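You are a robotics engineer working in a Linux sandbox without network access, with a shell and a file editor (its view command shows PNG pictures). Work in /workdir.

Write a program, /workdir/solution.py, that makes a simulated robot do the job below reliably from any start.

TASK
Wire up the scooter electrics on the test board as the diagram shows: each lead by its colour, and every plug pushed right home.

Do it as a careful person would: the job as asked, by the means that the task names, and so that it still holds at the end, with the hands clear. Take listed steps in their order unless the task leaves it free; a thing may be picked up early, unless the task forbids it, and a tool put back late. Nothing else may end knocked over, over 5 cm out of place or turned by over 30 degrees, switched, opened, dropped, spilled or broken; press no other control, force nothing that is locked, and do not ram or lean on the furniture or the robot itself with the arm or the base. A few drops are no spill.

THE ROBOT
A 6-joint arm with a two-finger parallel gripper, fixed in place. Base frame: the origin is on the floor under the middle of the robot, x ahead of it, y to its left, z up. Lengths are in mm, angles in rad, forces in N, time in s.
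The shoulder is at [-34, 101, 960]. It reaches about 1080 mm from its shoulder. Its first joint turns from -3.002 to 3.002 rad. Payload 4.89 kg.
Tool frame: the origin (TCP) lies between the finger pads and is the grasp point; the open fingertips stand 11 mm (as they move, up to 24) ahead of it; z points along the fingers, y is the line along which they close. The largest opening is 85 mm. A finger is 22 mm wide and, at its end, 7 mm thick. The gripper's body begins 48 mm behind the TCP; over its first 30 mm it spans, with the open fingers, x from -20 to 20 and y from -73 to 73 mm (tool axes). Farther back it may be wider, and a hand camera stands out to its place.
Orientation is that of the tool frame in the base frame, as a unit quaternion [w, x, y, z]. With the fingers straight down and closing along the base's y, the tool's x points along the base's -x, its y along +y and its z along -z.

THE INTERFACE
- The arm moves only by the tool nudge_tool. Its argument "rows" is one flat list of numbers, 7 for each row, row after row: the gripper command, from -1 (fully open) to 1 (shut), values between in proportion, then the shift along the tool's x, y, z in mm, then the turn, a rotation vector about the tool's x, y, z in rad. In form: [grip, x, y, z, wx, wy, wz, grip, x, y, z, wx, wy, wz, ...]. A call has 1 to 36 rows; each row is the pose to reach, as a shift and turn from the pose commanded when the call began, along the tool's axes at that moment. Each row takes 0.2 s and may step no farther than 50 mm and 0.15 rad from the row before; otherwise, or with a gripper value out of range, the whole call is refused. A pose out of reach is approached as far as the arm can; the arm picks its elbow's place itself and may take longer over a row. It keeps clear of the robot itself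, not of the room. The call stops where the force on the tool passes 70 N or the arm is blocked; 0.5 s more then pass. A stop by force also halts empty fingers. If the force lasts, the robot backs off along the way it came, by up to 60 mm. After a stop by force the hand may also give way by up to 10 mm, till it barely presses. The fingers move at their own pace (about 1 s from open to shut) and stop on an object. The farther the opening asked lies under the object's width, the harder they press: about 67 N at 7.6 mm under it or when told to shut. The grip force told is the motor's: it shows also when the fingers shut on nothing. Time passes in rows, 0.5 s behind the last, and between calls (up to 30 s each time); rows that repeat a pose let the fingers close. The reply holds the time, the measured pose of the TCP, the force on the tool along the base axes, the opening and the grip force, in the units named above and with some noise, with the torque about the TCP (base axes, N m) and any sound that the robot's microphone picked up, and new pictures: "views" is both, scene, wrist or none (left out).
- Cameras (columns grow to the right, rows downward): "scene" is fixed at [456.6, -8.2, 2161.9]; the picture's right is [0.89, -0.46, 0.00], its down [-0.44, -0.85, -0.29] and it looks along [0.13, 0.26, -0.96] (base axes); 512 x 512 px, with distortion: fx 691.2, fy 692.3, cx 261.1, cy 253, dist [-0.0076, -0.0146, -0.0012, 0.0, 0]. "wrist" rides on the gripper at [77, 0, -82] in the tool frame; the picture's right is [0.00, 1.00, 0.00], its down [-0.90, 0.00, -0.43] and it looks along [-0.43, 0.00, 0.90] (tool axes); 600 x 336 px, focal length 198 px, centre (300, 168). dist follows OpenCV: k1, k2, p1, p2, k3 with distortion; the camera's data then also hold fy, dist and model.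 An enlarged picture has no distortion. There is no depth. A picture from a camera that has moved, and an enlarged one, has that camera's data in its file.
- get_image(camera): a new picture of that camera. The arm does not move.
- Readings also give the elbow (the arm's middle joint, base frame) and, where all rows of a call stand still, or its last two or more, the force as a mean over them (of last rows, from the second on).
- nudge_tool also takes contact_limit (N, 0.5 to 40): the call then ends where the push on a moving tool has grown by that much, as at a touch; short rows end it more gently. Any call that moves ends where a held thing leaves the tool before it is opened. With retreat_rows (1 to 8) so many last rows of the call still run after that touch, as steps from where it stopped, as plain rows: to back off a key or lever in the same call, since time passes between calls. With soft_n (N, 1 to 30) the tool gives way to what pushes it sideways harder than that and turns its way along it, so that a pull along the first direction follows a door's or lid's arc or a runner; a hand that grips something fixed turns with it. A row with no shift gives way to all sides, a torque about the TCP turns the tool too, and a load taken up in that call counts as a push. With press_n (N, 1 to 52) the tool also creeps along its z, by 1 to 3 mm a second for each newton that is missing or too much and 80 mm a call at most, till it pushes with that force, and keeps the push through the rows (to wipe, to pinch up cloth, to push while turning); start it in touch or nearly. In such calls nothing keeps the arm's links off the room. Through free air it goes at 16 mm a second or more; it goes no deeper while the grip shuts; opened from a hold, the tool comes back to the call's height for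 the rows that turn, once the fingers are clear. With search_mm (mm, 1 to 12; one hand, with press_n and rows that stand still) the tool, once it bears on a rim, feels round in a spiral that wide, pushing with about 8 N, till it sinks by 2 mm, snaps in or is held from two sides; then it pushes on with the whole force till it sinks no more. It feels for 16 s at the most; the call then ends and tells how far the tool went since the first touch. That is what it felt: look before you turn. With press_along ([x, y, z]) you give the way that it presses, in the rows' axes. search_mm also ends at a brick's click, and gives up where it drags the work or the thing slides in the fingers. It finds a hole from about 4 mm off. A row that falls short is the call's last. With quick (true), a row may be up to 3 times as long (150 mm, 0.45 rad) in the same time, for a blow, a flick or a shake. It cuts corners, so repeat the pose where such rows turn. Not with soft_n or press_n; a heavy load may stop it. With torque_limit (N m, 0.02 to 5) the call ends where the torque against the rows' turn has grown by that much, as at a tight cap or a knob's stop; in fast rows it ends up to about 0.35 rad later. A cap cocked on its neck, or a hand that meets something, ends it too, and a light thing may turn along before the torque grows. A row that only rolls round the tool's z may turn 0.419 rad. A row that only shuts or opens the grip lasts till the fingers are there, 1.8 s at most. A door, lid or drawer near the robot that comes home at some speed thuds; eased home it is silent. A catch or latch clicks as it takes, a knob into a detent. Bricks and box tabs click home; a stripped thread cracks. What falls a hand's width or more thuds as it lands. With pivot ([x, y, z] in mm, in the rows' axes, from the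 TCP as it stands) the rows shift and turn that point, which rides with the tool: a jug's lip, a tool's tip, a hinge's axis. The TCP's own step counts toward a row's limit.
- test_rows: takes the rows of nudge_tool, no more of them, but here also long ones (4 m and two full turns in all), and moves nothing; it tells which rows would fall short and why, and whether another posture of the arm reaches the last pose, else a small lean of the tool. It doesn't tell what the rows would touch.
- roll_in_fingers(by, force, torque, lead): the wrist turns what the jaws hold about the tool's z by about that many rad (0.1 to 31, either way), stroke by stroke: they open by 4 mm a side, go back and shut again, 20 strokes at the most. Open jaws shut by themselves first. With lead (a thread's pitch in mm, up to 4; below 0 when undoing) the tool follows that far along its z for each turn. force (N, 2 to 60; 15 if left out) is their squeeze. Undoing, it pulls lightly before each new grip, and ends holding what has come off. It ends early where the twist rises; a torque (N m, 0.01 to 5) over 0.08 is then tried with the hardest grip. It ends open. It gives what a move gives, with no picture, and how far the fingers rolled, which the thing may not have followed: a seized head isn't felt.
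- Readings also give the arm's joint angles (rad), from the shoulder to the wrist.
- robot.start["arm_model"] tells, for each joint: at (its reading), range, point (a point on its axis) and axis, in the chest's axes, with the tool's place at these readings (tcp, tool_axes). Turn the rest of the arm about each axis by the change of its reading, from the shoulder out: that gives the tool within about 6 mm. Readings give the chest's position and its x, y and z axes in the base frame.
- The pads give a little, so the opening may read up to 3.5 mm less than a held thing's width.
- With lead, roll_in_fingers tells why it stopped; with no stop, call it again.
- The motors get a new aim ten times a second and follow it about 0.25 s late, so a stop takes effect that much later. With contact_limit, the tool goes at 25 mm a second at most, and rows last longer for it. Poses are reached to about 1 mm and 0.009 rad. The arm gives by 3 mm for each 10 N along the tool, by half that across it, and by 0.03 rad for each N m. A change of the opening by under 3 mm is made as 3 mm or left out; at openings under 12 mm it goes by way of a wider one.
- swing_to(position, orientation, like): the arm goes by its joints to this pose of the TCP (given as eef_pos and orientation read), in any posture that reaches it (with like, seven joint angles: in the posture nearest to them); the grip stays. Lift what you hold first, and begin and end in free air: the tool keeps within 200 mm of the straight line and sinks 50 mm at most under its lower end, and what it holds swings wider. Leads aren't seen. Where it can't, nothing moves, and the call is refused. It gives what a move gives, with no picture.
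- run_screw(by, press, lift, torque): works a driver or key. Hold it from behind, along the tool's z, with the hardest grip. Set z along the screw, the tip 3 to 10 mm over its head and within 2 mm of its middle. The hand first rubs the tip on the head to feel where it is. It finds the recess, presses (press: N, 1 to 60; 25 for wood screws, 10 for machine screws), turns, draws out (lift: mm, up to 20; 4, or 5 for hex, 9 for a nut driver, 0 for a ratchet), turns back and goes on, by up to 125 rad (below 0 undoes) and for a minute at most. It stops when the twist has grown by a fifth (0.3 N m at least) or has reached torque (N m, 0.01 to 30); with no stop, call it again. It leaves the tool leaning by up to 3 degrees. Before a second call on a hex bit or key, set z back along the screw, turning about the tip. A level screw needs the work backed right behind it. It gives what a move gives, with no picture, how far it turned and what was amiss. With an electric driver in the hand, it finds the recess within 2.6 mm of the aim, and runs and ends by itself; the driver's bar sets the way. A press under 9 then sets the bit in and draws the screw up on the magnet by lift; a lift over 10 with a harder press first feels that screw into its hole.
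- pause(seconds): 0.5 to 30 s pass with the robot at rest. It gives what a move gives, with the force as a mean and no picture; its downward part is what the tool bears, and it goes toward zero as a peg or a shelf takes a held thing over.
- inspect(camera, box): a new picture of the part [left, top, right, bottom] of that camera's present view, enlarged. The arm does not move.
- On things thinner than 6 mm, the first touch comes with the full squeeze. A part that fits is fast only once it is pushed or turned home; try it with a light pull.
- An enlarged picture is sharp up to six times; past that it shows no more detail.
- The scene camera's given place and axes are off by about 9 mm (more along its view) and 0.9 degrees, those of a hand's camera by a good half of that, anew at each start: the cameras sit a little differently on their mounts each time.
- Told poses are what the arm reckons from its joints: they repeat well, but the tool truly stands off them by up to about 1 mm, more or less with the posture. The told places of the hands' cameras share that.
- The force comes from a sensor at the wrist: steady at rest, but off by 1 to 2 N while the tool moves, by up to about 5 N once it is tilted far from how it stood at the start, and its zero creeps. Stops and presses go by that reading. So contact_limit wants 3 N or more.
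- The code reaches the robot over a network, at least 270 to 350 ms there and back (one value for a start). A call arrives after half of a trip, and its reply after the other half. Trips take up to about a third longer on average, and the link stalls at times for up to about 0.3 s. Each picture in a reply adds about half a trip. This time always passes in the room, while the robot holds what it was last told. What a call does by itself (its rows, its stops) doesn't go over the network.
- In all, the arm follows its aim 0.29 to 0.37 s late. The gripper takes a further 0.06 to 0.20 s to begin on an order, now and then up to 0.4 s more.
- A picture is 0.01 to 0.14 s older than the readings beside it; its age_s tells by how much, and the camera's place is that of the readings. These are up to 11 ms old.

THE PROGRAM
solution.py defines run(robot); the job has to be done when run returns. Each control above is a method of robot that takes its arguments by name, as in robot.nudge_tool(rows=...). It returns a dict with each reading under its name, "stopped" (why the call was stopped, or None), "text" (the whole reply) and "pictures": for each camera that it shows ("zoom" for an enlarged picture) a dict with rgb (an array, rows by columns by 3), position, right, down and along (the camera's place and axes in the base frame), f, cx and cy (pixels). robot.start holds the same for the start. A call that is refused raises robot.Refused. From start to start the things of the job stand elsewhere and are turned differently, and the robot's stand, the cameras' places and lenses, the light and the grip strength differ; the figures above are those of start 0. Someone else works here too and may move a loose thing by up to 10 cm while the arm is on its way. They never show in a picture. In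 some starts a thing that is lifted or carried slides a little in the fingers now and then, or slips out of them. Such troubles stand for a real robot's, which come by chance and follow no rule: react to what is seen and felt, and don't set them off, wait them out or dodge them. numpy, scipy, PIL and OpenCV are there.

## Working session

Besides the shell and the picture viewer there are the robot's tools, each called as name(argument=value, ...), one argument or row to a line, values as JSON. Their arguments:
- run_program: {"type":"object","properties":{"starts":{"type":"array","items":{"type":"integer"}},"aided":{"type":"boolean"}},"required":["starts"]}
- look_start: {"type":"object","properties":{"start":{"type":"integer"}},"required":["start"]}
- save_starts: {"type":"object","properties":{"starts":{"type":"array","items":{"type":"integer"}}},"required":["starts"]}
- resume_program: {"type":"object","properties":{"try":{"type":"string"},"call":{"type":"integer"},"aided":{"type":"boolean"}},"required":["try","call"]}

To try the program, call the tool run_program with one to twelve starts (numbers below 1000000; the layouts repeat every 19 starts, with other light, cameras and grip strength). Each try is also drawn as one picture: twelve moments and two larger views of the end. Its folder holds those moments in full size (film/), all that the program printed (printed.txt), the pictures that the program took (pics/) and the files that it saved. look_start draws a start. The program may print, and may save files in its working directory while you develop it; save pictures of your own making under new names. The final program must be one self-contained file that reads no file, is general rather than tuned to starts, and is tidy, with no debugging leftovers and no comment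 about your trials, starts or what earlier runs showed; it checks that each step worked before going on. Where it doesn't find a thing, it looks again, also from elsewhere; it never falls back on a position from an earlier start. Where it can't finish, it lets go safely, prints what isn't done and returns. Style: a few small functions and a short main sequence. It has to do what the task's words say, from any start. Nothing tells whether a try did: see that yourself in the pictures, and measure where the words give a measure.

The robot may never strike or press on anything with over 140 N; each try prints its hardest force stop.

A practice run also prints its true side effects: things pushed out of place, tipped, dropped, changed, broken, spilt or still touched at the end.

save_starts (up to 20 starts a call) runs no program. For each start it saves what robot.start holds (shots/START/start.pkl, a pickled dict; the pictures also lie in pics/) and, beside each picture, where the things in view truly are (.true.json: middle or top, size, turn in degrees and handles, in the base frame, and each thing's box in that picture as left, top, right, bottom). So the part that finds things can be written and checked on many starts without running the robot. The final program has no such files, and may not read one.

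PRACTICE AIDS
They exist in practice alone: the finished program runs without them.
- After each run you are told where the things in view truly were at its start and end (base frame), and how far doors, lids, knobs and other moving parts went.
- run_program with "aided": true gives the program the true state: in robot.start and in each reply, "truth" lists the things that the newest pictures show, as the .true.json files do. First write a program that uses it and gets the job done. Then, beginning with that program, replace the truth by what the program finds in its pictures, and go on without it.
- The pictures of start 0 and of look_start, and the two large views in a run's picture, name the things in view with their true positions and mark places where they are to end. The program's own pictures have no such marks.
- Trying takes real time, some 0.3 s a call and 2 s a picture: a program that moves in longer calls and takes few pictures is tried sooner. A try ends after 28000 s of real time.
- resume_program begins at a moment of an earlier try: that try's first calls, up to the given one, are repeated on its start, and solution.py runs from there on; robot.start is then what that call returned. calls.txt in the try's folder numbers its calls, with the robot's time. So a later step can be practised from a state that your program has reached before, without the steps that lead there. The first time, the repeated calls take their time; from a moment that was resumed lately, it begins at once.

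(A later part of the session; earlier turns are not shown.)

```bash
cd /workdir; D=$(ls -d runs/* | tail -1); echo $D; cut -c1-250 $D/printed.txt
```

```text
runs/010_start1
survey 15 11 [480.7 492.9 741.9] 0.785 [-0.048 -0.04  -0.032 -0.     0.001  0.001] [0.3 0.2 0.2 0.4 0.3 0.2 0.2 0.1 0.1 0.2 0.2]
survey 13 13 [480.7 492.7 742. ] 0.7852 [-0.038 -0.084  0.006 -0.001  0.     0.001] [0.3 0.3 0.2 0.1 0.3 0.2 0.3 0.2 0.2 0.2 0.2 0.2 0.2]
survey 34 34 [482.8 487.8 740.1] 0.785 [-5.063e+00 -2.674e+00 -6.200e-01 -1.000e-03  0.000e+00  1.000e-03] [0.3 0.3 0.2 0.2 0.3 0.3 0.3 0.2 0.2 0.2 0.3 0.3 0.2 0.3 0.3 0.3 0.1 0.1
 0.  0.1 0.4 0.1 0.2 0.1 0.2 0.3 0.3 0.2 0.3 0.4 0.4 0.2 0.3 0.1]
survey 34 34 [482.8 487.8 740.1] 0.785 [-5.068e+00 -2.668e+00 -6.230e-01 -1.000e-03  0.000e+00  1.000e-03] [0.3 0.3 0.2 0.2 0.3 0.3 0.3 0.2 0.2 0.2 0.3 0.3 0.2 0.3 0.2 0.3 0.1 0.
 0.1 0.1 0.4 0.1 0.1 0.2 0.2 0.3 0.2 0.2 0.3 0.4 0.4 0.2 0.3 0.1]
red [204. -44.   6.] 10.0
red [134. -59.   6.] 10.0
yellow [  23. -130.    6.] -10.0
yellow [  93. -145.    6.] -10.0
purple [402. -82.   6.] 10.0
white [274. -57.   6.] -10.0
white [345. -74.   6.] -10.0
green [675. -70.   6.] 0.0
green [747. -72.   6.] 0.0
blue [544. -82.   6.] 10.0
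blue [616. -72.   6.] 10.0
purple [402. -79.   6.] 10.0
purple [472. -66.   6.] 10.0
white [340. -76.   6.] -10.0
white [270. -55.   6.] 0.0
red [3, 6] [array([133., -59.,   6.]), array([204., -44.,   6.])] t 44.9
  plug [203.1 -45.1   5.6] [12.  -1.2] 1.0 lean 0.2
   crowd [0.30000001192092896, 0.10000000149011612, 0.0, 0.0, 0.0, 0.0, 0.0, 0.0, 0.0, 0.0, 0.0, 0.0, 0.0, 0.0, 0.0, 0.0, 0.0, 0.0, 0.0, 0.0, 0.0, 0.0, 0.0, 0.0, 0.0]
  landed False 0.0 [0.6 0.3 0.4]
  gap 12.9
  carried True None
  in hand [1.5 0.  0.2] tip [ 1.4 24.   0.5] [0.3 0.7] 1.0
  socket []
  before [  0.3 -13.6   0.1] [-0.3 -0.1 -0.2] [] 12.9
  entered [-0.3 -7.5 -0.5] [ 0.1 -7.2 -0.9] [] 12.9
  pushed [-0.  -3.4 -0.6] [ 0.9 -1.3 -0.4] [] 12.9
  FAILED the plug did not go home
red [3, 6] [array([226., -99.,   6.]), array([453.,  -1.,   6.])] t 89.1
  plug [ 228.3 -101.     6.4] [61.  -2.5] 1.0 lean 0.2
   crowd [0.10000000149011612, 0.800000011920929, 1.0, 1.7000000476837158, 1.7999999523162842, 1.7999999523162842, 1.7999999523162842, 1.7000000476837158, 1.5, 1.0, 0.699999988079071, 0.0, 0.0, 0.0, 0.0, 0.0, 0.0, 0.0, 0.0, 0.0, 0.0, 0.0, 0.0, 0.0, 0
  landed True 0.0 [-0.3  0.6  0.5]
  gap 12.9
  carried True None
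  in hand [ 0.8  1.6 -0.1] tip [ 0.8 25.6  0.3] [0.1 1.1] 0.96
  socket []
  before [ -0.1 -14.5  -0.4] [-0.7 -0.1  0.2] [] 12.9
  entered [ 0.  -5.2 -0.6] [-1.4 -4.2 -0.6] [] 12.9
  pushed [-0.5  1.2 -0.5] [-1.1 -1.6 -1.1] ['heard: snap'] 12.9
red [6] [array([442.,  -1.,   6.])] t 126.4
  plug [429.7 -16.4  36.9] [-0.5  2.7] 0.69 lean 0.2
   crowd [2.799999952316284, 1.2999999523162842, 0.6000000238418579, 0.30000001192092896, 0.10000000149011612, 0.0, 0.0, 0.0, 0.0, 0.0, 0.0, 0.0, 0.20000000298023224, 1.899999976158142, 4.800000190734863, 8.5, 11.699999809265137, 15.199999809265137, 
  landed True -8.0 [ 1.  -0.3  0.1]
  slid True [-0.3  0.5  0.3]
  gap 12.9
  carried False stopped in row 1: the force on the tool changed by as much as was asked; the commanded pose now lies on the row's line, as far along as the tool got
  in hand [ 0.4 -0.2  4. ] tip [ 0.2 23.8  4.2] [ 0.4 -2.4] 1.0
  socket []
  before [  0.5 -14.   -0.2] [-0.9  0.6  0.5] [] 12.9
  entered [ 0.1 -6.9 -0.8] [-1.1 -5.8  0.5] [] 12.9
  pushed [ 0.2 -3.2 -0.5] [-0.6 -0.6 -0.3] [] 12.9
  FAILED the plug did not go home
red [6] [array([432.,  -1.,   6.])] t 160.0
  plug [430.5 -13.6  16.4] [1.5 4.5] 0.43 lean 0.2
  FAILED the plug has moved
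red [6] [array([431.,  -1.,   6.])] t 171.9
  plug [430.5 -13.8  14. ] [ 1.9 15.6] 0.49 lean 0.2
  FAILED the plug has moved
yellow [1, 4] [array([  22., -130.,    6.]), array([  93., -145.,    6.])] t 185.3
  plug [  93.5 -146.6    6.1] [-12.9  -2.4] 1.0 lean 0.2
   crowd [0.0, 0.0, 0.0, 0.0, 0.0, 0.0, 0.0, 0.0, 0.0, 0.0, 0.0, 0.0, 0.0, 0.0, 0.0, 0.0, 0.0, 0.0, 0.0, 0.0, 0.0, 0.0, 0.0, 0.0, 0.0]
  landed True 0.0 [-0.2 -0.6 -0.1]
  gap 12.9
  carried True None
  in hand [ 1.7  0.8 -1. ] tip [ 1.8 24.8 -0.1] [-0.3  2.4] 1.0
  socket []
  before [  0.4 -14.4   0.2] [-0.4  0.1 -0.2] [] 12.9
  entered [-0.1 -6.  -1.1] [-0.7 -4.7 -1.5] [] 12.9
  pushed [ 0.   1.5 -0.9] [-0.9 -1.5 -1.3] ['heard: snap'] 12.9
yellow [1] [array([  89., -136.,    6.])] t 227.6
  plug [  89.  -135.2    6.3] [77.7 -2. ] 1.0 lean 0.2
   crowd [0.0, 0.0, 0.0, 0.0, 0.0, 0.0, 0.0, 0.0, 0.0, 0.0, 0.0, 0.0, 0.0, 0.0, 0.0, 0.0, 0.0, 0.0, 0.0, 0.0, 0.0, 0.0, 0.0, 0.0, 0.0]
  landed True 0.0 [-0.   0.2  0.6]
  gap 12.9
  carried True None
  in hand [ 1.1  1.5 -0.8] tip [ 1.  25.5 -0.2] [0.3 2. ] 1.0
  socket []
  before [ -0.1 -14.2  -0.5] [-0.3 -0.  -0.1] [] 12.9
  entered [-0.5 -6.1 -0.6] [ 0.6 -5.7 -1.2] [] 12.9
  pushed [-0.3  1.1 -0.6] [-0.1 -1.5 -0.3] ['heard: snap'] 12.9
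white [0, 2] [array([343., -75.,   6.])] t 266.0
  plug [342.3 -78.6   6.6] [-13.6  -3.3] 0.99 lean 0.2
   crowd [4.099999904632568, 4.0, 4.099999904632568, 3.799999952316284, 3.0999999046325684, 3.0, 0.6000000238418579, 0.0, 0.0, 0.0, 0.0, 0.0, 0.0, 0.0, 0.0, 0.0, 0.0, 0.0, 0.0, 0.0, 0.0, 0.0, 0.0, 0.0, 0.0]
  landed True 0.0 [-0.3  0.6 -0.4]
  gap 12.9
  carried False None
  in hand [ 1.  -0.1  0.1] tip [ 1.  23.9  0.7] [-0.1  1.6] 0.83
  socket [array([ 0.3,  0. , -0. ])]
  before [  0.3 -13.9   0.2] [-0.4 -0.   0. ] [] 12.9
  entered [ 0.1 -6.7 -0.2] [ 0.5 -6.   1.2] [] 12.9
  pushed [ 0.2  0.5 -0. ] [ 1.6 -2.8  0.5] ['heard: snap'] 12.9
  eased [ 0.1  0.4 -0.2] [-0.1 -0.8 -0.4] ['heard: snap'] 12.9
white [2] [array([280., -74.,   6.])] t 314.2
  plug [277.9 -76.9   8.7] [-54.1 -13.2] 0.94 lean 0.2
   crowd [3.5999999046325684, 3.299999952316284, 3.799999952316284, 5.099999904632568, 6.699999809265137, 7.599999904632568, 8.399999618530273, 8.899999618530273, 9.100000381469727, 9.100000381469727, 8.699999809265137, 8.300000190734863, 8.5, 9.0, 9
  landed True -48.0 [0.2 0.1 0.1]
  slid True [-0.9 -0.4 -0. ]
  gap 2.3
  FAILED the fingers did not shut on the plug alone
white [2] [array([289., -79.,   6.])] t 340.9
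  plug [285.9 -81.2   8.2] [-66.7  -8.5] 0.9 lean 0.2
   crowd [0.20000000298023224, 0.20000000298023224, 0.699999988079071, 1.7000000476837158, 3.0, 4.900000095367432, 7.300000190734863, 9.600000381469727, 11.699999809265137, 13.199999809265137, 14.699999809265137, 15.300000190734863, 15.39999961853027
  landed True 32.0 [-0.2  0.6  0.6]
  slid True [ 0.2 -0.2 -0.4]
  gap 12.9
  carried True None
  in hand [ 1.6 -2.5 -0.1] tip [ 2.4 19.1 10.2] [-2.  25.6] 0.42
  socket [array([-0.1, -0. ,  0.2])]
  before [ -0.4 -13.7  -0.2] [-0.7 -0.1  0. ] [] 12.9
  entered [-0.  -4.6 -0.4] [-0.8 -0.2  0. ] [] 12.9
  pushed [-1.3  2.6 -0.1] [-2.4 -2.5  0.5] [] 12.9
  eased [-1.3  2.6 -0.2] [-4.2 -0.6  0. ] [] 12.9
blue [5, 8] [array([544., -82.,   6.]), array([616., -73.,   6.])] t 386.6
  plug [545.6 -83.8   6.4] [ 8.6 -2.7] 1.0 lean 0.2
   crowd [0.0, 0.0, 0.0, 0.0, 0.0, 0.0, 0.0, 0.0, 0.0, 0.0, 0.0, 0.0, 0.0, 0.0, 0.0, 0.0, 0.0, 0.0, 0.0, 0.0, 0.0, 0.0, 0.0, 0.0, 0.0]
  landed True 0.0 [-0.6  0.4 -0.4]
  gap 12.9
  carried True None
  in hand [ 0.6  1.5 -0.7] tip [ 0.6 25.4  0.4] [0.  2.7] 0.96
  socket []
  before [  0.3 -14.2  -0.7] [-0.5 -0.4  0. ] [] 12.9
  entered [-0.  -5.9 -0.8] [ 0.1 -5.2 -1.9] [] 12.9
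  pushed [-0.2  1.5 -0.5] [-1.  -1.6 -1.2] ['heard: snap'] 12.9
blue [8] [array([545., -95.,   6.])] t 429.6
  plug [543.5 -98.1   6. ] [-61.8  -3.6] 1.0 lean 0.2
   crowd [3.299999952316284, 2.4000000953674316, 1.0, 0.0, 0.0, 0.0, 0.0, 0.0, 0.0, 0.0, 0.0, 0.0, 0.0, 0.0, 0.0, 0.0, 0.0, 0.0, 0.0, 0.0, 0.0, 0.0, 0.0, 0.0, 0.0]
  landed True 0.0 [ 0.1  0.6 -0.1]
  gap 12.9
  carried True None
  in hand [ 0.6 -0.2 -0.5] tip [ 0.7 23.8  0.5] [-0.4  2.5] 1.0
  socket []
  before [  0.  -14.1   0.1] [-0.5 -0.4 -0.1] [] 12.9
  entered [-0.2 -6.2 -1.1] [-0.6 -5.4 -2.5] [] 12.9
  pushed [-0.2 -1.8 -0.6] [ 0.4 -0.8 -1.4] [] 12.9
  FAILED the plug did not go home
blue [8] [array([530.,  -1.,   6.])] t 465.9
  plug [531.  -11.3  10.3] [ 2.1 14.5] 0.43 lean 0.2
  FAILED the plug has moved
blue [8] [array([313.,  -4.,   6.])] t 477.7
  plug [343.6 -43.6   5.1] [4.1 8.8] 0.32 lean 0.2
  FAILED the plug has moved
blue [8] [array([546.,  -2.,   6.])] t 500.4
  plug [584.  -19.4   9.4] [84.2 -4.1] 0.19 lean 0.2
  FAILED the plug has moved
green [7, 10] [array([674., -70.,   6.]), array([748., -71.,   6.])] t 526.1
  plug [674.9 -72.2   5.7] [-0.8 -2.6] 0.97 lean 0.2
   crowd [0.0, 0.0, 0.0, 0.0, 0.0, 0.0, 0.0, 0.0, 0.0, 0.0, 0.0, 0.0, 0.0, 0.0, 0.0, 0.0, 0.0, 0.0, 0.0, 0.0, 0.0, 0.0, 0.0, 0.0, 0.0]
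  landed True 0.0 [0.8 0.  0.1]
  gap 12.9
  carried True None
  in hand [ 2.2  1.2 -0.1] tip [ 2.1 25.2  0.8] [0.1 2.5] 1.0
  socket []
  before [ -0.1 -13.9  -0.2] [-0.1 -0.2 -0.3] [] 12.9
  entered [-0.1 -7.2 -0.4] [-0.1 -6.4 -1.2] [] 12.9
  pushed [-0.2 -3.4 -0.4] [-1.6 -1.6 -1.2] [] 12.9
  FAILED the plug did not go home
green [7, 10] [array([457.,  -2.,   6.]), array([682., -97.,   6.])] t 569.0
  plug [681.6 -98.2   5.8] [-62.1  -3.2] 0.93 lean 0.2
   crowd [0.0, 0.0, 0.0, 0.0, 0.0, 0.0, 0.0, 0.0, 0.0, 0.0, 0.0, 0.0, 0.0, 0.0, 0.0, 0.0, 0.0, 0.0, 0.0, 0.0, 0.0, 0.0, 0.0, 0.0, 0.0]
  landed True 0.0 [0.7 0.4 0.2]
  gap 12.9
  carried True None
  in hand [ 0.7  0.3 -0.9] tip [ 0.6 24.2  0.5] [0.1 3.2] 1.0
  socket []
  before [  0.2 -14.2   0.2] [-0.5 -0.1 -0.4] [] 12.9
  entered [-0.  -5.4 -1. ] [-0.6 -1.7 -2.2] [] 12.9
  pushed [-0.1  2.1 -0.8] [-0.5 -3.2 -2. ] ['heard: snap'] 12.9
  eased [-0.2  2.1 -1.1] [-0.2 -1.1 -3.1] ['heard: snap'] 12.9
green [7] [array([468.,  -1.,   6.])] t 607.4
  plug [480.8 -14.2  18.9] [0.9 2.2] 0.49 lean 0.2
  FAILED the plug has moved
green [7] [array([480.,  -4.,   6.])] t 619.2
  plug [480.5 -44.9   2.5] [ 1.9 10.5] 0.43 lean 0.2
  FAILED the plug has moved
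green [7] [array([480.,  -1.,   6.])] t 641.2
  plug [479.8 -15.6  26.1] [ 0.6 -0.6] 0.47 lean 0.2
  FAILED the plug has moved
purple [9, 11] [array([402., -79.,   6.]), array([474., -69.,   6.])] t 652.6
  plug [473.3 -69.2   6.4] [10.1 -2.8] 1.0 lean 0.2
   crowd [1.600000023841858, 1.5, 1.7999999523162842, 2.5999999046325684, 3.4000000953674316, 3.9000000953674316, 4.199999809265137, 3.799999952316284, 4.099999904632568, 4.699999809265137, 5.0, 4.599999904632568, 4.400000095367432, 4.5, 4.5999999046
  landed True -48.0 [ 0.4 -0.3  0.4]
  slid True [-0.7 -0.2  0.1]
  gap 3.6
  FAILED the fingers did not shut on the plug alone
purple [9, 11] [array([401., -77.,   6.]), array([473., -46.,   6.])] t 680.1
  plug [471.5 -30.1   2. ] [  7.8 -12.9] 0.76 lean 0.2
   crowd [1.399999976158142, 1.5, 1.399999976158142, 1.2000000476837158, 0.8999999761581421, 0.800000011920929, 1.7999999523162842, 3.299999952316284, 4.5, 5.400000095367432, 5.800000190734863, 5.800000190734863, 5.599999904632568, 5.300000190734863,
  landed False -32.0 [-0.1  0.6  8.1]
  slid False [-12.3 -15.6   6.8]
  gap 2.3
  FAILED the fingers did not shut on the plug alone
purple [9, 11] [array([399., -75.,   6.])] t 712.1
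  plug [399.8 -78.7   5.6] [14.2 -1.4] 0.82 lean 0.2
   crowd [0.0, 0.10000000149011612, 1.2000000476837158, 1.2999999523162842, 1.2999999523162842, 1.399999976158142, 2.0999999046325684, 2.799999952316284, 3.4000000953674316, 3.700000047683716, 3.0, 3.799999952316284, 4.300000190734863, 4.099999904632
  landed True 40.0 [ 0.1 -1.1  1.1]
  slid False [ 5.6 10.6  0.4]
  gap 12.9
  carried False stopped in row 5: the force on the tool changed by as much as was asked; the commanded pose now lies on the row's line, as far along as the tool got
  in hand [0.4 0.9 0.3] tip [ 0.5 24.9  0. ] [-0.3 -0.9] 0.62
  socket []
  before [  0.1 -12.5  -0.6] [-0.8 -0.1  0.1] [] 12.9
  entered [-0.3 -6.7 -1.5] [-1.6 -5.9 -1.3] [] 12.9
  pushed [-0.4 -6.1 -1.2] [-1.6 -1.4 -0.6] [] 12.9
  FAILED the plug did not go home
purple [9, 11] [array([522.,  -6.,   6.]), array([755.,  -1.,   6.])] t 765.6
  plug [728.8 -11.8   9. ] [-12.4  12.5] 0.51 lean 0.27
   crowd [1.0, 1.0, 0.8999999761581421, 0.800000011920929, 0.800000011920929, 0.30000001192092896, 0.0, 0.10000000149011612, 0.20000000298023224, 0.30000001192092896, 0.30000001192092896, 0.30000001192092896, 0.20000000298023224, 0.20000000298023224,
  landed False 0.0 [ 0.4 -0.5  4.5]
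  gap 12.9
  carried False None
  in hand [ 0. -0. -0.] tip [ 0.  24.   0.1] [-0. -0.] 0.04
  socket []
  before [ -0.6 -14.4  -0.3] [-0.4 -0.3  0.1] [] 12.9
  entered [ 1.4 -7.6 -0.4] [ -3.1 -10.7   0.3] [] 12.9
  pushed [ 2.  -7.5 -0.7] [ -6.9 -27.    2.1] [] 12.9
  eased [-1.1 -8.  -0.9] [-0.6 -0.4 -0.3] [] 12.9
  FAILED the plug did not go home
purple [9, 11] [array([505.,  -5.,   6.]), array([ 706., -145.,    6.])] t 804.0
  plug [ 704.7 -144.7    5.9] [-86.3  -2.3] 1.0 lean 0.2
   crowd [2.5, 2.200000047683716, 1.899999976158142, 1.899999976158142, 1.5, 1.2999999523162842, 0.30000001192092896, 0.0, 0.0, 0.0, 0.0, 0.0, 0.0, 0.0, 0.0, 0.0, 0.0, 0.0, 0.0, 0.0, 0.0, 0.0, 0.0, 0.0, 0.0]
  landed True 0.0 [ 0.2 -0.1  0.4]
  gap 12.9
  carried True None
  in hand [ 0.9 -0.6 -0. ] tip [ 0.7 23.4  1.2] [0.6 2.7] 1.0
  socket []
  before [ -0.2 -13.9   0. ] [ 0.1 -0.3 -0.4] [] 12.9
  entered [-0.4 -6.7 -0.5] [-3.2 -5.4 -1. ] [] 12.9
  pushed [-0.1 -1.4 -0.4] [-1.1  0.6 -0.7] [] 12.9
wired [0, 1, 2, 3, 4, 5, 10, 11]
```

```bash
cd /workdir && cat src/a_base.py src/b_board.py
```

```text
"""Wires the scooter test board as its diagram shows.

Lengths are in mm, angles in rad, forces in N. A place at the board is given as
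(along, depth, height): along the row of sockets from the first one, in from the
units' faces (negative in front of them), and up from the table.
"""
from collections import namedtuple

import cv2
import numpy as np
from scipy import ndimage
from scipy.optimize import least_squares
from scipy.spatial.transform import Rotation

UP = np.array([0.0, 0.0, 1.0])
HUES = {"red": 3, "yellow": 54, "green": 135, "blue": 218, "purple": 275}
COLOURS = [*HUES, "white"]

# The test board.
SOCKETS = np.array([0, 95, 145, 240, 290, 340, 430, 480, 530, 580, 660, 735.0])
SOCKET_HEIGHT, SOCKET_RADIUS = 42.0, 3.25
STATOR, SWITCH, KNOB_DEPTH, KNOB_HEIGHT = 290.0, 660.0, 30.0, 90.0  # windings and button
BENCH_HEIGHT = 740.0  # only for the first rough look; the survey measures it

# A plug, measured from its middle: the grip's radius, its face and the pin's tip.
PLUG_RADIUS, PLUG_FACE, PLUG_TIP = 6.5, 14.0, 24.0

# The arm and the hand.
ARM_SPAN, WRIST_OUT, WRIST_ASIDE, WRIST_BACK = 803.0, 100.0, 133.0, 242.0
FINGER_LENGTH, FINGER_HALF_WIDTH = 23.7, 11.0
CAMERA = np.array([77.0, 0.0, -82.0])
LEAN = 0.2
OPEN, AJAR, SHUT = 85.0, 25.0, 0.0


class Failed(Exception):
    """A step did not work."""


# ---------------------------------------------------------------- geometry

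def unit(v):
    return v / np.linalg.norm(v, axis=-1, keepdims=True)


def wrap(angle):
    return (angle + np.pi) % (2 * np.pi) - np.pi


def direction(heading, tilt=0.0):
    return np.array([np.cos(heading) * np.cos(tilt), np.sin(heading) * np.cos(tilt), np.sin(tilt)])


def tool_axes(heading, lean):
    """Fingers down and leaning towards the heading, the camera behind them."""
    x, z = -direction(heading, lean), direction(heading, lean - np.pi / 2)
    return np.column_stack([x, np.cross(z, x), z])


class Frame:
    """An upright frame whose second axis points along a heading."""

    def __init__(self, origin, heading):
        self.origin, self.heading = np.asarray(origin, float), heading
        self.axes = np.array([direction(heading - np.pi / 2), direction(heading), UP])

    def at(self, along, depth, height=0.0):
        return self.origin + np.stack(np.broadcast_arrays(along, depth, height), -1) @ self.axes

    def local(self, point):
        return (point - self.origin) @ self.axes.T

    def grid(self, half_width, half_depth, step):
        return self.at(*np.meshgrid(np.arange(-half_width, half_width + 1e-6, step),
                                    np.arange(-half_depth, half_depth + 1e-6, step)))


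class View:
    """A picture with its camera, corrected by the error of the camera's mount."""

    def __init__(self, picture, mount=np.zeros(6), grey=1.0):
        told = np.column_stack([picture["right"], picture["down"], picture["along"]])
        self.picture, self.grey = picture, grey
        self.eye = picture["position"] + told @ mount[:3]
        self.axes = told @ Rotation.from_rotvec(mount[3:]).as_matrix()

    def project(self, points):
        picture, q = self.picture, (points - self.eye) @ self.axes
        xy = q[..., :2] / np.maximum(q[..., 2:], 1.0)
        if "dist" in picture:
            r2 = np.minimum((xy ** 2).sum(-1, keepdims=True), 1.0)
            xy = xy * (1 + r2 * (picture["dist"][0] + r2 * picture["dist"][1]))
        return xy * picture["f"] + [picture["cx"] - 0.5, picture["cy"] - 0.5]

    def sample(self, image, points, outside=0.0):
        pixels = self.project(points).astype(np.float32)
        return cv2.remap(image, pixels, None, cv2.INTER_LINEAR, borderValue=(outside,) * 3)

    def rgb(self):
        """The picture in units of the table's grey, with burnt-out parts kept neutral."""
        return np.minimum(self.picture["rgb"] / self.grey, 255 / np.max(self.grey)).astype(np.float32)

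    def tint(self, colour):
        """How strongly each pixel shows a colour."""
        hue, saturation, value = cv2.split(cv2.cvtColor(self.rgb(), cv2.COLOR_RGB2HSV))
        if colour == "white":
            return value * np.clip(1 - 2 * saturation, 0, 1)
        off = (hue - HUES[colour] + 180) % 360 - 180
        return value * saturation * np.exp(-(off / 16) ** 2)

    def mask(self, colour):
        """1 where a lead of that colour shows against the table, else 0."""
        tint = self.tint(colour)
        if colour != "white":
            return np.clip(tint / 0.2 - 0.6, 0, 1)
        level = np.where(tint < 0.5, 100, np.minimum(100 * tint, 255)).astype(np.uint8)
        table = cv2.medianBlur(level, int(self.picture["f"] / 4) | 1) / np.float32(100)
        return np.clip((tint / table - 1.1) / 0.12, 0, 1)


def find_edges(view, image, points, normals, reach):
    """Where the image falls most steeply along each normal: offsets and heights of the steps."""
    steps = np.linspace(-reach, reach, 41)
    profiles = view.sample(image, points[:, None] + steps[:, None] * normals[:, None])
    pixel = np.linalg.norm(points[0] - view.eye) / view.picture["f"]
    width = max(pixel / (steps[1] - steps[0]), 1.0)
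    fall = -ndimage.gaussian_filter1d(profiles, width, axis=1, order=1, mode="nearest")
    return steps[fall.argmax(1)], 2.5 * width * fall.max(1)


# ---------------------------------------------------------------- the hand

class Hand:
    """The robot's hand with its camera."""

    def __init__(self, robot):
        self.robot, self.gap, self.heard = robot, OPEN, []
        self.mount, self.grey = np.zeros(6), 1.0
        self.shoulder = np.add(robot.start["chest position"], robot.start["arm_model"]["point"][0])
        self._read(robot.start)

    def _read(self, reply):
        w, x, y, z = reply["orientation"]
        self.reply = reply
        self.heard += [line for line in reply["text"].splitlines() if line.startswith("heard")]
        self.position = np.array(reply["eef_pos"])
        self.axes = Rotation.from_quat([x, y, z, w]).as_matrix()
        self.heading = np.arctan2(-self.axes[0, 1], self.axes[1, 1])
        self.lean = np.arctan2(-self.axes[2, 0], -self.axes[2, 2])

    def _row(self, position, axes):
        shift = (position - self.position) @ self.axes
        turn = Rotation.from_matrix(self.axes.T @ axes).as_rotvec()
        return [float(v) for v in (1 - 2 * self.gap / OPEN, *shift, *turn)]

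    def wrist_angle(self, position, heading):
        """About how far the wrist stands from the middle of its range."""
        x, y, _ = position - self.shoulder
        return wrap(heading - np.arctan2(y, x) + 0.2)

    def reaches(self, position, heading, lean):
        """Whether the arm gets there with its elbow still bent and its wrist in range."""
        x, y, z = position - WRIST_BACK * tool_axes(heading, lean)[:, 2] - self.shoulder
        out = np.sqrt(max(x * x + y * y - WRIST_ASIDE ** 2, 0)) - WRIST_OUT
        return np.hypot(out, z) < ARM_SPAN and abs(self.wrist_angle(position, heading)) < 2.8

    def move(self, position, heading=None, lean=None, step=45.0, limit=None):
        """Goes straight to a pose; False if a touch or the arm's reach ended the move early."""
        heading = self.heading if heading is None else heading
        lean = self.lean if lean is None else lean
        turn = wrap(heading - self.heading)
        wrist_turn = self.wrist_angle(position, heading) - self.wrist_angle(self.position, self.heading)
        turn += 2 * np.pi * round((wrist_turn - turn) / (2 * np.pi))
        count = 1 + int(max(np.linalg.norm(position - self.position) / step,
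                            np.hypot(turn, lean - self.lean) / 0.13))
        poses = [(self.position + k * (position - self.position),
                  tool_axes(self.heading + k * turn, self.lean + k * (lean - self.lean)))
                 for k in np.arange(1, count + 1) / count]
        options = {} if limit is None else {"contact_limit": limit}
        per_call = 36 if abs(turn) < 2.5 else 18
        for first in range(0, count, per_call):
            rows = [v for pose in poses[first:first + per_call] for v in self._row(*pose)]
            self._read(self.robot.nudge_tool(rows=rows, **options))
            if self.reply["stopped"]:
                return False
        return True

    def grip(self, gap):
        """Drives the fingers to an opening and returns the opening that they reach."""
        self.gap = gap
        self._read(self.robot.nudge_tool(rows=self._row(self.position, self.axes) * 2))
        return self.reply["finger_gap"]

    def look(self, point, zoom):
        """An enlarged picture from the hand's camera, with a point as near its middle as may be."""
        start = self.robot.start["pictures"]["wrist"]
        size = np.array(start["rgb"].shape[1::-1], float)
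        x, y, z = (point - self.position) @ self.axes - CAMERA
        slant = np.arctan2(-x, z) - 0.445
        middle = size / 2 + start["f"] * np.array([y / np.hypot(x, z) / np.cos(slant), np.tan(slant)])
        corner = np.clip(middle - size / zoom / 2, 0, size - size / zoom)
        box = [int(round(v)) for v in (*corner, *(corner + size / zoom))]
        return View(self.robot.inspect(camera="wrist", box=box)["pictures"]["zoom"], self.mount, self.grey)

    def aim(self, point, heading, lean, distance, slant):
        """Brings the camera to see a point from a distance, a slant ahead of the fingers' line."""
        axes = tool_axes(heading, lean)
        eye = point - distance * direction(heading, lean + slant - np.pi / 2)
        return self.move(eye - axes @ CAMERA, heading, lean)


# ---------------------------------------------------------------- the board

def spot_board(picture):
    """The board's rough frame from the ignition box, the switch and the stator's windings."""
    view = View(picture, grey=np.median(picture["rgb"].reshape(-1, 3), 0))
    top = BENCH_HEIGHT + KNOB_HEIGHT
    middle = view.eye + view.axes[:, 2] * (top - view.eye[2]) / view.axes[2, 2]
    grid = Frame(middle, 0.0).grid(900, 900, 2.5)
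    hue, saturation, value = cv2.split(cv2.cvtColor(view.sample(view.rgb(), grid), cv2.COLOR_RGB2HSV))

    def patch(middle_hue, least_saturation, size, where=True):
        mask = (np.abs((hue - middle_hue + 180) % 360 - 180) < 12) & (saturation > least_saturation)
        mask &= (value > 0.35) & where
        density = cv2.GaussianBlur(mask.astype(np.float32), (0, 0), size / 6)
        peak = grid[np.unravel_index(density.argmax(), density.shape)]
        near = mask & (np.linalg.norm(grid - peak, axis=-1) < size)
        if near.sum() < 12:
            raise Failed("the board is not in view")
        return grid[near].mean(0)

    def around(point, radius):
        return np.linalg.norm(grid - point, axis=-1) < radius

    ignition = patch(226, 0.38, 130)
    box = patch(55, 0.5, 45, around(ignition, 220))
    switch = patch(0, 0.45, 20, around(box, 35))
    stator = patch(20, 0.5, 45, around(2.4 * ignition - 1.4 * box, 110))
    if abs(np.linalg.norm(switch - stator) - (SWITCH - STATOR)) > 25:
        raise Failed("the board is partly hidden")
    x, y, _ = switch - stator
    heading = np.arctan2(x, -y)
    centre = Frame((stator + switch) / 2, heading)
    return Frame(centre.at(-(STATOR + SWITCH) / 2, -KNOB_DEPTH, -KNOB_HEIGHT), heading)


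def spot_sockets(view, board, along, half_width, half_height, step=0.25):
    """Middles of the dark discs with a bright rim on the units' faces, around a place on the row."""
    grid = board.at(*np.broadcast_arrays(along + np.arange(-half_width, half_width, step), 0.0,
                                         SOCKET_HEIGHT + np.arange(-half_height, half_height, step)[:, None]))
    image = np.log(cv2.GaussianBlur(view.picture["rgb"].mean(2, dtype=np.float32), (0, 0), 0.5) + 15)
    face = view.sample(image, grid, outside=np.log(15))
    inner = cv2.dilate(cv2.blur(face, (5, 5)), cv2.getStructuringElement(cv2.MORPH_ELLIPSE, (11, 11)))
    angles = np.linspace(0, 2 * np.pi, 16, endpoint=False)
    ring = np.column_stack([np.sin(angles), np.cos(angles)])
    rim = np.min([np.max([np.roll(face, np.round(radius / step * way).astype(int), (0, 1))
                          for radius in (3.2, 3.5, 3.8, 4.1)], 0) for way in ring], 0)
    score = cv2.blur(rim - inner, (3, 3))
    normals = ring @ board.axes[[2, 0]]
    found = []
    for centre in grid[(score > 0.1) & (score == ndimage.maximum_filter(score, 25))]:
        for _ in range(3):
            offsets, _ = find_edges(view, -image, centre + SOCKET_RADIUS * normals, normals, 1.0)
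            centre = centre + 2 * offsets @ normals / len(normals)
        if offsets.std() < 0.25 and abs(offsets.mean()) < 0.6:
            found.append(centre)
    return np.reshape(found, (-1, 3))


def fit_board(sightings, board, mount):
    """The board's frame and the camera's mount that best explain (picture, socket, pixel) sightings."""
    def errors(x):
        frame = Frame(x[:3], x[3])
        misses = [View(picture, x[4:]).project(frame.at(SOCKETS[socket], 0, SOCKET_HEIGHT)) - pixel
                  for picture, socket, pixel in sightings]
        return np.concatenate([*misses, x[4:] / [10, 10, 20, 0.02, 0.02, 0.02]])

    fit = least_squares(errors, [*board.origin, board.heading, *mount], loss="soft_l1", x_scale="jac")
    misses = np.linalg.norm(fit.fun[:-6].reshape(-1, 2), axis=1)
    return Frame(fit.x[:3], fit.x[3]), fit.x[4:], misses


def name_sockets(spots, board, most_shift):
    """Numbers the (view, point) spots that lie as the sockets do, up to one common shift."""
    places = board.local(np.reshape([point for _, point in spots], (-1, 3)))
    shifts = places[:, None] - np.column_stack([SOCKETS, 0 * SOCKETS, 0 * SOCKETS + SOCKET_HEIGHT])
    guesses = [np.zeros(3), *shifts[np.linalg.norm(shifts, axis=-1) < most_shift]]
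    agree = max((np.linalg.norm(shifts - guess, axis=-1) < 9 for guess in guesses), key=np.sum)
    return [(spots[k][0].picture, socket, spots[k][0].project(spots[k][1]))
            for k, socket in np.argwhere(agree)]


def survey(hand, board):
    """Measures the board and the camera's mount from the sockets, seen from afar and then from near."""
    def look(along, turn, lean, distance):
        target = board.at(along, 0, SOCKET_HEIGHT)
        hand.aim(target, board.heading + turn, lean, distance, 0.55)
        return hand.look(target, 2.2).picture, along

    def refit(shots, half_height, most_shift):
        views = [(View(picture, hand.mount), along) for picture, along in shots]
        spots = [(view, point) for view, along in views
                 for point in spot_sockets(view, board, along, 170, half_height)]
        sightings = name_sockets(spots, board, most_shift)
        frame, hand.mount, misses = fit_board(sightings, board, hand.mount)
        print("survey", len(spots), len(sightings), frame.origin.round(1), round(frame.heading, 4), hand.mount.round(3), misses.round(1))
        if (misses < 2).sum() < 2 * len(shots):
            raise Failed("too few sockets are in view")
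        return frame

    shots = [look(along, 0, 0.55, 235) for along in (120, 390, 630)]
    board = refit(shots, 35, 70)
    board = refit(shots, 12, 0)
    shots += [look(*pose, 200) for pose in ((670, -0.4, 0.3), (520, 0.6, 0.55), (400, -0.6, 0.15),
                                            (240, 0.6, 0.15), (130, -0.6, 0.55), (60, 0, LEAN))]
    board = refit(shots, 16, 0)
    return refit(shots, 8, 0)
```

```bash
cd /workdir && cat src/c_plug.py src/d_work.py
```

```text
# ---------------------------------------------------------------- seeing plugs

Plug = namedtuple("Plug", "centre axis")


def heading_of(axis):
    return np.arctan2(axis[1], axis[0])


def plug_template(heading, step):
    """Weights that score 1.3 on a plug seen from above and far less on its cord."""
    x, y = np.meshgrid(*[np.arange(-33, 33.1, step)] * 2)
    along, aside = x * np.cos(heading) + y * np.sin(heading), np.abs(y * np.cos(heading) - x * np.sin(heading))
    parts = ((1.0, -13, 13, 0, 5), (0.3, -27, -17, 0, 2.5), (-0.4, 19, 28, 0, 6),
             (-0.5, -14, 14, 11, 15), (-0.2, -28, -20, 6.5, 10))
    areas = [(weight, (along >= a) & (along <= b) & (aside >= c) & (aside <= d)) for weight, a, b, c, d in parts]
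    return sum(weight * area / area.sum() for weight, area in areas).astype(np.float32)


def spot_plugs(view, colour, board, middle, half_width, half_depth, step=1.5):
    """The plugs of a colour that lie on the table around a point, the clearest first."""
    along, depth, _ = board.local(middle)
    grid = Frame(board.at(along, depth, PLUG_RADIUS), board.heading).grid(half_width, half_depth, step)
    mask = view.sample(view.mask(colour), grid) * (board.local(grid)[..., 1] < 0)
    turns = np.radians(np.arange(0, 360, 10))
    scores = np.array([cv2.filter2D(mask, -1, plug_template(turn, step)) for turn in turns])
    best, plugs = scores.max(0), []
    while best.max() > 0.8:
        row, column = np.unravel_index(best.argmax(), best.shape)
        turn = turns[scores[:, row, column].argmax()]
        plugs.append(Plug(grid[row, column], direction(board.heading - np.pi / 2 + turn)))
        offset = grid - plugs[-1].centre
        best[(np.abs(offset @ plugs[-1].axis) < 32) & (np.abs(np.cross(offset, plugs[-1].axis)[..., 2]) < 11)] = 0
    return plugs


def outline(view, plug, held):
    """Points on a plug's outline in a view, with outward normals. The fingers hide a held plug's sides."""
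    rings = [(13.7, 6.4, angle) for angle in (8, 22, 36, 50)]
    rings += [(-14, 6.5, angle) for angle in (90, 105, 120)]
    rings += [(-21.5, 3.3, 90), (-22.5, 3.2, 90), (-23.5, 3.05, 90), (-24, 3, 110), (-24, 3, 125)]
    rings += [] if held else [(along, 6.5, 90) for along in (-12, -6, -2, 2, 6, 11)]
    along, radius, angle = np.array(rings + [(t, r, -a) for t, r, a in rings]).T[..., None]
    cos, sin = np.cos(np.radians(angle)), np.sin(np.radians(angle))
    sight = unit(plug.centre - view.eye)
    side, slant = unit(np.cross(plug.axis, sight)), plug.axis @ sight
    top = np.copysign(1, slant) * np.cross(plug.axis, side)
    points = plug.centre + along * plug.axis + radius * (cos * top + sin * side)
    return points, unit(cos * np.cross(sight, side) + max(abs(slant), 0.05) * sin * side)


def fit_plug(views, colour, guess, slack, held=False):
    """The pose near a guess that best fits a plug's outline, and the share of the outline that it finds.

    slack says how far off the guess may well be, in x, y, z, heading and tilt."""
    def posed(x):
        return Plug(guess.centre + x[:3], direction(heading_of(guess.axis) + x[3], np.arcsin(guess.axis[2]) + x[4]))

    def errors(x, edges):
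        misses = [((outline(view, posed(x), held)[0] - view.eye) * normals).sum(1) * seen
                  for view, normals, seen in edges]
        return np.concatenate([*misses, 0.2 * x / slack])

    x, tints = np.zeros(5), [view.tint(colour) for view in views]
    for reach in (4.0, 3.0, 2.0, 1.2, 0.8):
        edges = []
        for view, tint in zip(views, tints):
            points, normals = outline(view, posed(x), held)
            offsets, heights = find_edges(view, tint, points, normals, reach)
            rays = unit(points + offsets[:, None] * normals - view.eye)
            edges.append((view, unit(normals - rays * (normals * rays).sum(1, keepdims=True)), heights > 0.08))
        fit = least_squares(errors, x, args=(edges,), loss="cauchy", f_scale=reach / 4, x_scale=slack)
        x = fit.x
    found = np.concatenate([seen for _, _, seen in edges]) & (np.abs(fit.fun[:-5]) < 0.5)
    return posed(x), found.mean()


# ---------------------------------------------------------------- the work

GRIP_BACK = 2.5  # the fingers' middle lies this far behind the plug's
CARRY_HEIGHT, CARRY_DEPTH, TRAVEL_HEIGHT = 58.0, -85.0, 150.0


def rise(hand, board, height=TRAVEL_HEIGHT):
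    along, depth, now = board.local(hand.position)
    if now < height - 2:
        hand.move(board.at(along, depth, height))


def overview(hand, board, along, turn=0.0):
    target = board.at(along, -160)
    rise(hand, board)
    hand.aim(target, board.heading + turn, 0.1, 330, 0.2)
    return hand.look(target, 1.5)


def home(board, socket):
    return Plug(board.at(SOCKETS[socket], -PLUG_FACE, SOCKET_HEIGHT), direction(board.heading))


def loose_plugs(view, colour, board, along, wired):
    plugs = spot_plugs(view, colour, board, board.at(along, -170), 330, 170)
    def is_wired(plug):
        return any(np.linalg.norm(np.cross(home(board, s).centre - view.eye, unit(plug.centre - view.eye))) < 12 for s in wired)
    return [plug for plug in plugs if not is_wired(plug)]


def grip_pose(board, plug, lean):
    """Where the tool stands to grip a plug low and by its middle."""
    heading = heading_of(plug.axis)
    reach = FINGER_LENGTH * np.cos(lean) + FINGER_HALF_WIDTH * abs(np.sin(lean)) - PLUG_RADIUS + 0.6
    return plug.centre - GRIP_BACK * plug.axis - reach / np.cos(lean) * tool_axes(heading, lean)[:, 2], heading, lean


def landing(views, board, plug, colour):
    """How far along the plug's line the fingers find the clearest place to come down."""
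    shifts = np.arange(-52, 44.1, 4)
    t, b, z = np.meshgrid(np.arange(-15, 15.1, 1.5), np.r_[-22:-9.9:1.5, 10:22.1:1.5], np.arange(2, 41, 3.0))
    side = np.cross(UP, plug.axis)
    fingers = (t - GRIP_BACK - 0.2 * z).reshape(-1, 1) * plug.axis + b.reshape(-1, 1) * side + (z.reshape(-1, 1) - PLUG_RADIUS) * UP
    points = plug.centre + shifts[:, None, None] * direction(heading_of(plug.axis)) + fingers
    crowd = sum(np.min([view.sample(view.mask(c), points, 0.5) for view in views], 0).mean(1) for c in COLOURS)
    print("   crowd", (100 * crowd).round(1).tolist())
    cost = crowd + 2e-4 * np.abs(shifts) + (board.local(points)[..., 1].max(1) > -9) * (shifts > 0)
    return shifts[cost.argmin()]


def pick(hand, board, colour, plug, socket):
    lean = next((lean for lean in (LEAN, 0.27, 0.34, 0.42, 0.5) if hand.reaches(*grip_pose(board, plug, lean))
                 and hand.reaches(*grip_pose(board, home(board, socket), lean))), None)
    if lean is None:
        raise Failed("out of reach")
    hand.aim(plug.centre, heading_of(plug.axis), lean, 240, 0.1)
    above = hand.look(plug.centre, 2.5)
    plugs = spot_plugs(above, colour, board, plug.centre, 45, 45, 1.0)
    if not plugs:
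        raise Failed("the plug has gone")
    plug = min(plugs, key=lambda p: np.linalg.norm(p.centre - plug.centre))
    plug, share = fit_plug([above], colour, plug, [3, 3, 0.3, 0.2, 0.01])
    position, heading, _ = grip_pose(board, plug, lean)
    hand.move(position + 75 * UP - 35 * plug.axis, heading, lean)
    behind = hand.look(plug.centre - 10 * plug.axis, 2.8)
    plug, share = fit_plug([above, behind], colour, plug, [3, 3, 3, 0.2, 0.1])
    print("  plug", board.local(plug.centre).round(1), np.degrees([wrap(heading_of(plug.axis) - board.heading), np.arcsin(plug.axis[2])]).round(1), round(share, 2), "lean", lean)
    if share < 0.5:
        raise Failed("the plug has moved")
    position, heading, _ = grip_pose(board, plug, lean)
    shift = landing([above, behind], board, plug, colour) * direction(heading)
    hand.move(position + shift + 50 * UP, heading, lean)
    ok = hand.move(position + shift, heading, lean, step=5, limit=4)
    print("  landed", ok, (shift @ direction(heading)).round(), (hand.position - position - shift).round(1))
    if np.any(shift):
        ok = hand.move(position, heading, lean, step=4, limit=5)
        print("  slid", ok, (hand.position - position).round(1))
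    gap = hand.grip(SHUT)
    print("  gap", gap)
    if not 11.5 < gap < 14.2:
        raise Failed("the fingers did not shut on the plug alone")
    grip = Plug((plug.centre - hand.position) @ hand.axes, plug.axis @ hand.axes)
    if shift @ plug.axis < 0:
        hand.move(hand.position - 25 * plug.axis + 2 * UP, limit=6)
    return grip


def held(hand, grip):
    return Plug(hand.position + hand.axes @ grip.centre, hand.axes @ grip.axis)


def carry(hand, grip, centre, heading, step=20.0, limit=6.0):
    """Brings the held plug to lie level with its middle at a point."""
    x, y, z = grip.axis
    heading, lean = heading - np.arcsin(y), np.arctan2(z, -x)
    return hand.move(centre - tool_axes(heading, lean) @ grip.centre, heading, lean, step, limit)


def check_grip(hand, colour, grip):
    if hand.reply["finger_gap"] < 11:
        raise Failed("the plug slipped out")
    plug = held(hand, grip)
    view = hand.look(plug.centre, 4.5)
    seen, share = fit_plug([view], colour, plug, [1.5, 1.5, 1.5, 0.03, 0.06], held=True)
    F = Frame(plug.centre, heading_of(plug.axis))
    print("  in hand", F.local(seen.centre).round(1), "tip", F.local(seen.centre + 24 * seen.axis).round(1), np.degrees([wrap(heading_of(seen.axis) - heading_of(plug.axis)), np.arcsin(seen.axis[2]) - np.arcsin(plug.axis[2])]).round(1), round(share, 2))
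    return Plug((seen.centre - hand.position) @ hand.axes, seen.axis @ hand.axes) if share > 0.5 else grip, view


def insert(hand, board, colour, grip, socket):
    goal = home(board, socket)
    along, depth, _ = board.local(held(hand, grip).centre)
    ok = carry(hand, grip, board.at(along, min(depth, -45), CARRY_HEIGHT), heading_of(held(hand, grip).axis))
    ok &= carry(hand, grip, board.at(SOCKETS[socket], CARRY_DEPTH, CARRY_HEIGHT), board.heading)
    ok &= carry(hand, grip, goal.centre - 22 * goal.axis, board.heading)
    print("  carried", ok, hand.reply["stopped"])
    grip, view = check_grip(hand, colour, grip)
    spots = spot_sockets(view, board, SOCKETS[socket], 9, 9)
    print("  socket", [(board.local(p) - [SOCKETS[socket], 0, SOCKET_HEIGHT]).round(1) for p in spots])
    def state(tag):
        print("  " + tag, ((held(hand, grip).centre - goal.centre) @ board.axes.T).round(1), (board.axes @ hand.reply["contact_force"]).round(1), hand.heard, hand.reply["finger_gap"])
        return (held(hand, grip).centre - goal.centre) @ goal.axis
    hand.heard.clear()
    carry(hand, grip, goal.centre - 14 * goal.axis, board.heading, 4, None)
    state("before")
    carry(hand, grip, goal.centre - 4.5 * goal.axis, board.heading, 1.5, 12)
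    if state("entered") < -8:
        raise Failed("the pin missed the socket")
    hand.move(hand.position + 16 * goal.axis, step=1.5, limit=22)
    depth = state("pushed")
    push = -goal.axis @ hand.reply["contact_force"]
    if push > 2:
        hand.move(hand.position - 0.3 * push * goal.axis, step=2)
        state("eased")
    if depth < -1.5:
        raise Failed("the plug did not go home")


def let_go(hand, board):
    hand.grip(AJAR)
    hand.move(hand.position - 25 * hand.axes[:, 2] - 2 * direction(hand.heading), step=10)
    hand.move(hand.position - 60 * hand.axes[:, 2])


WIRING = {"white": (0, 2), "yellow": (1, 4), "red": (3, 6), "blue": (5, 8), "green": (7, 10), "purple": (9, 11)}


def run(robot):
    hand = Hand(robot)
    board = survey(hand, spot_board(robot.start["pictures"]["scene"]))
    rise(hand, board)
    hand.grip(AJAR)
    last = {}
    for along in (120, 600):
        view = overview(hand, board, along)
        table = Frame(board.at(along, -100), board.heading).grid(200, 70, 4)
        hand.grey = view.grey = np.median(view.sample(view.picture["rgb"], table).reshape(-1, 3), 0)
        for colour in COLOURS:
            for plug in loose_plugs(view, colour, board, along, []):
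                last[colour] = board.local(plug.centre)[0]
                print(colour, board.local(plug.centre).round(), np.degrees(wrap(heading_of(plug.axis) - board.heading)).round())
    wired = []
    for colour in ("red", "yellow", "white", "blue", "green", "purple"):
        for attempt in range(5):
            sockets = [s for s in WIRING[colour] if s not in wired]
            if not sockets:
                break
            along = np.clip(last.get(colour, 370), 50, 680)
            view = overview(hand, board, along)
            plugs = sorted(loose_plugs(view, colour, board, along, wired)[:len(sockets)], key=lambda p: board.local(p.centre)[0])
            print(colour, sockets, [board.local(p.centre).round() for p in plugs], "t", hand.reply["t"])
            if not plugs:
                continue
            places = [board.local(p.centre)[0] for p in plugs]
            k = -1 if np.mean(SOCKETS[sockets]) > np.mean(places) else 0
            last[colour] = (np.mean(places) + np.mean(SOCKETS[sockets])) / 2
            try:
                grip = pick(hand, board, colour, plugs[k], sockets[k])
                insert(hand, board, colour, grip, sockets[k])
                wired.append(sockets[k])
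            except Failed as trouble:
                print("  FAILED", trouble)
            let_go(hand, board)
    for along in (120, 600):
        overview(hand, board, along)
    print("wired", sorted(wired))
```

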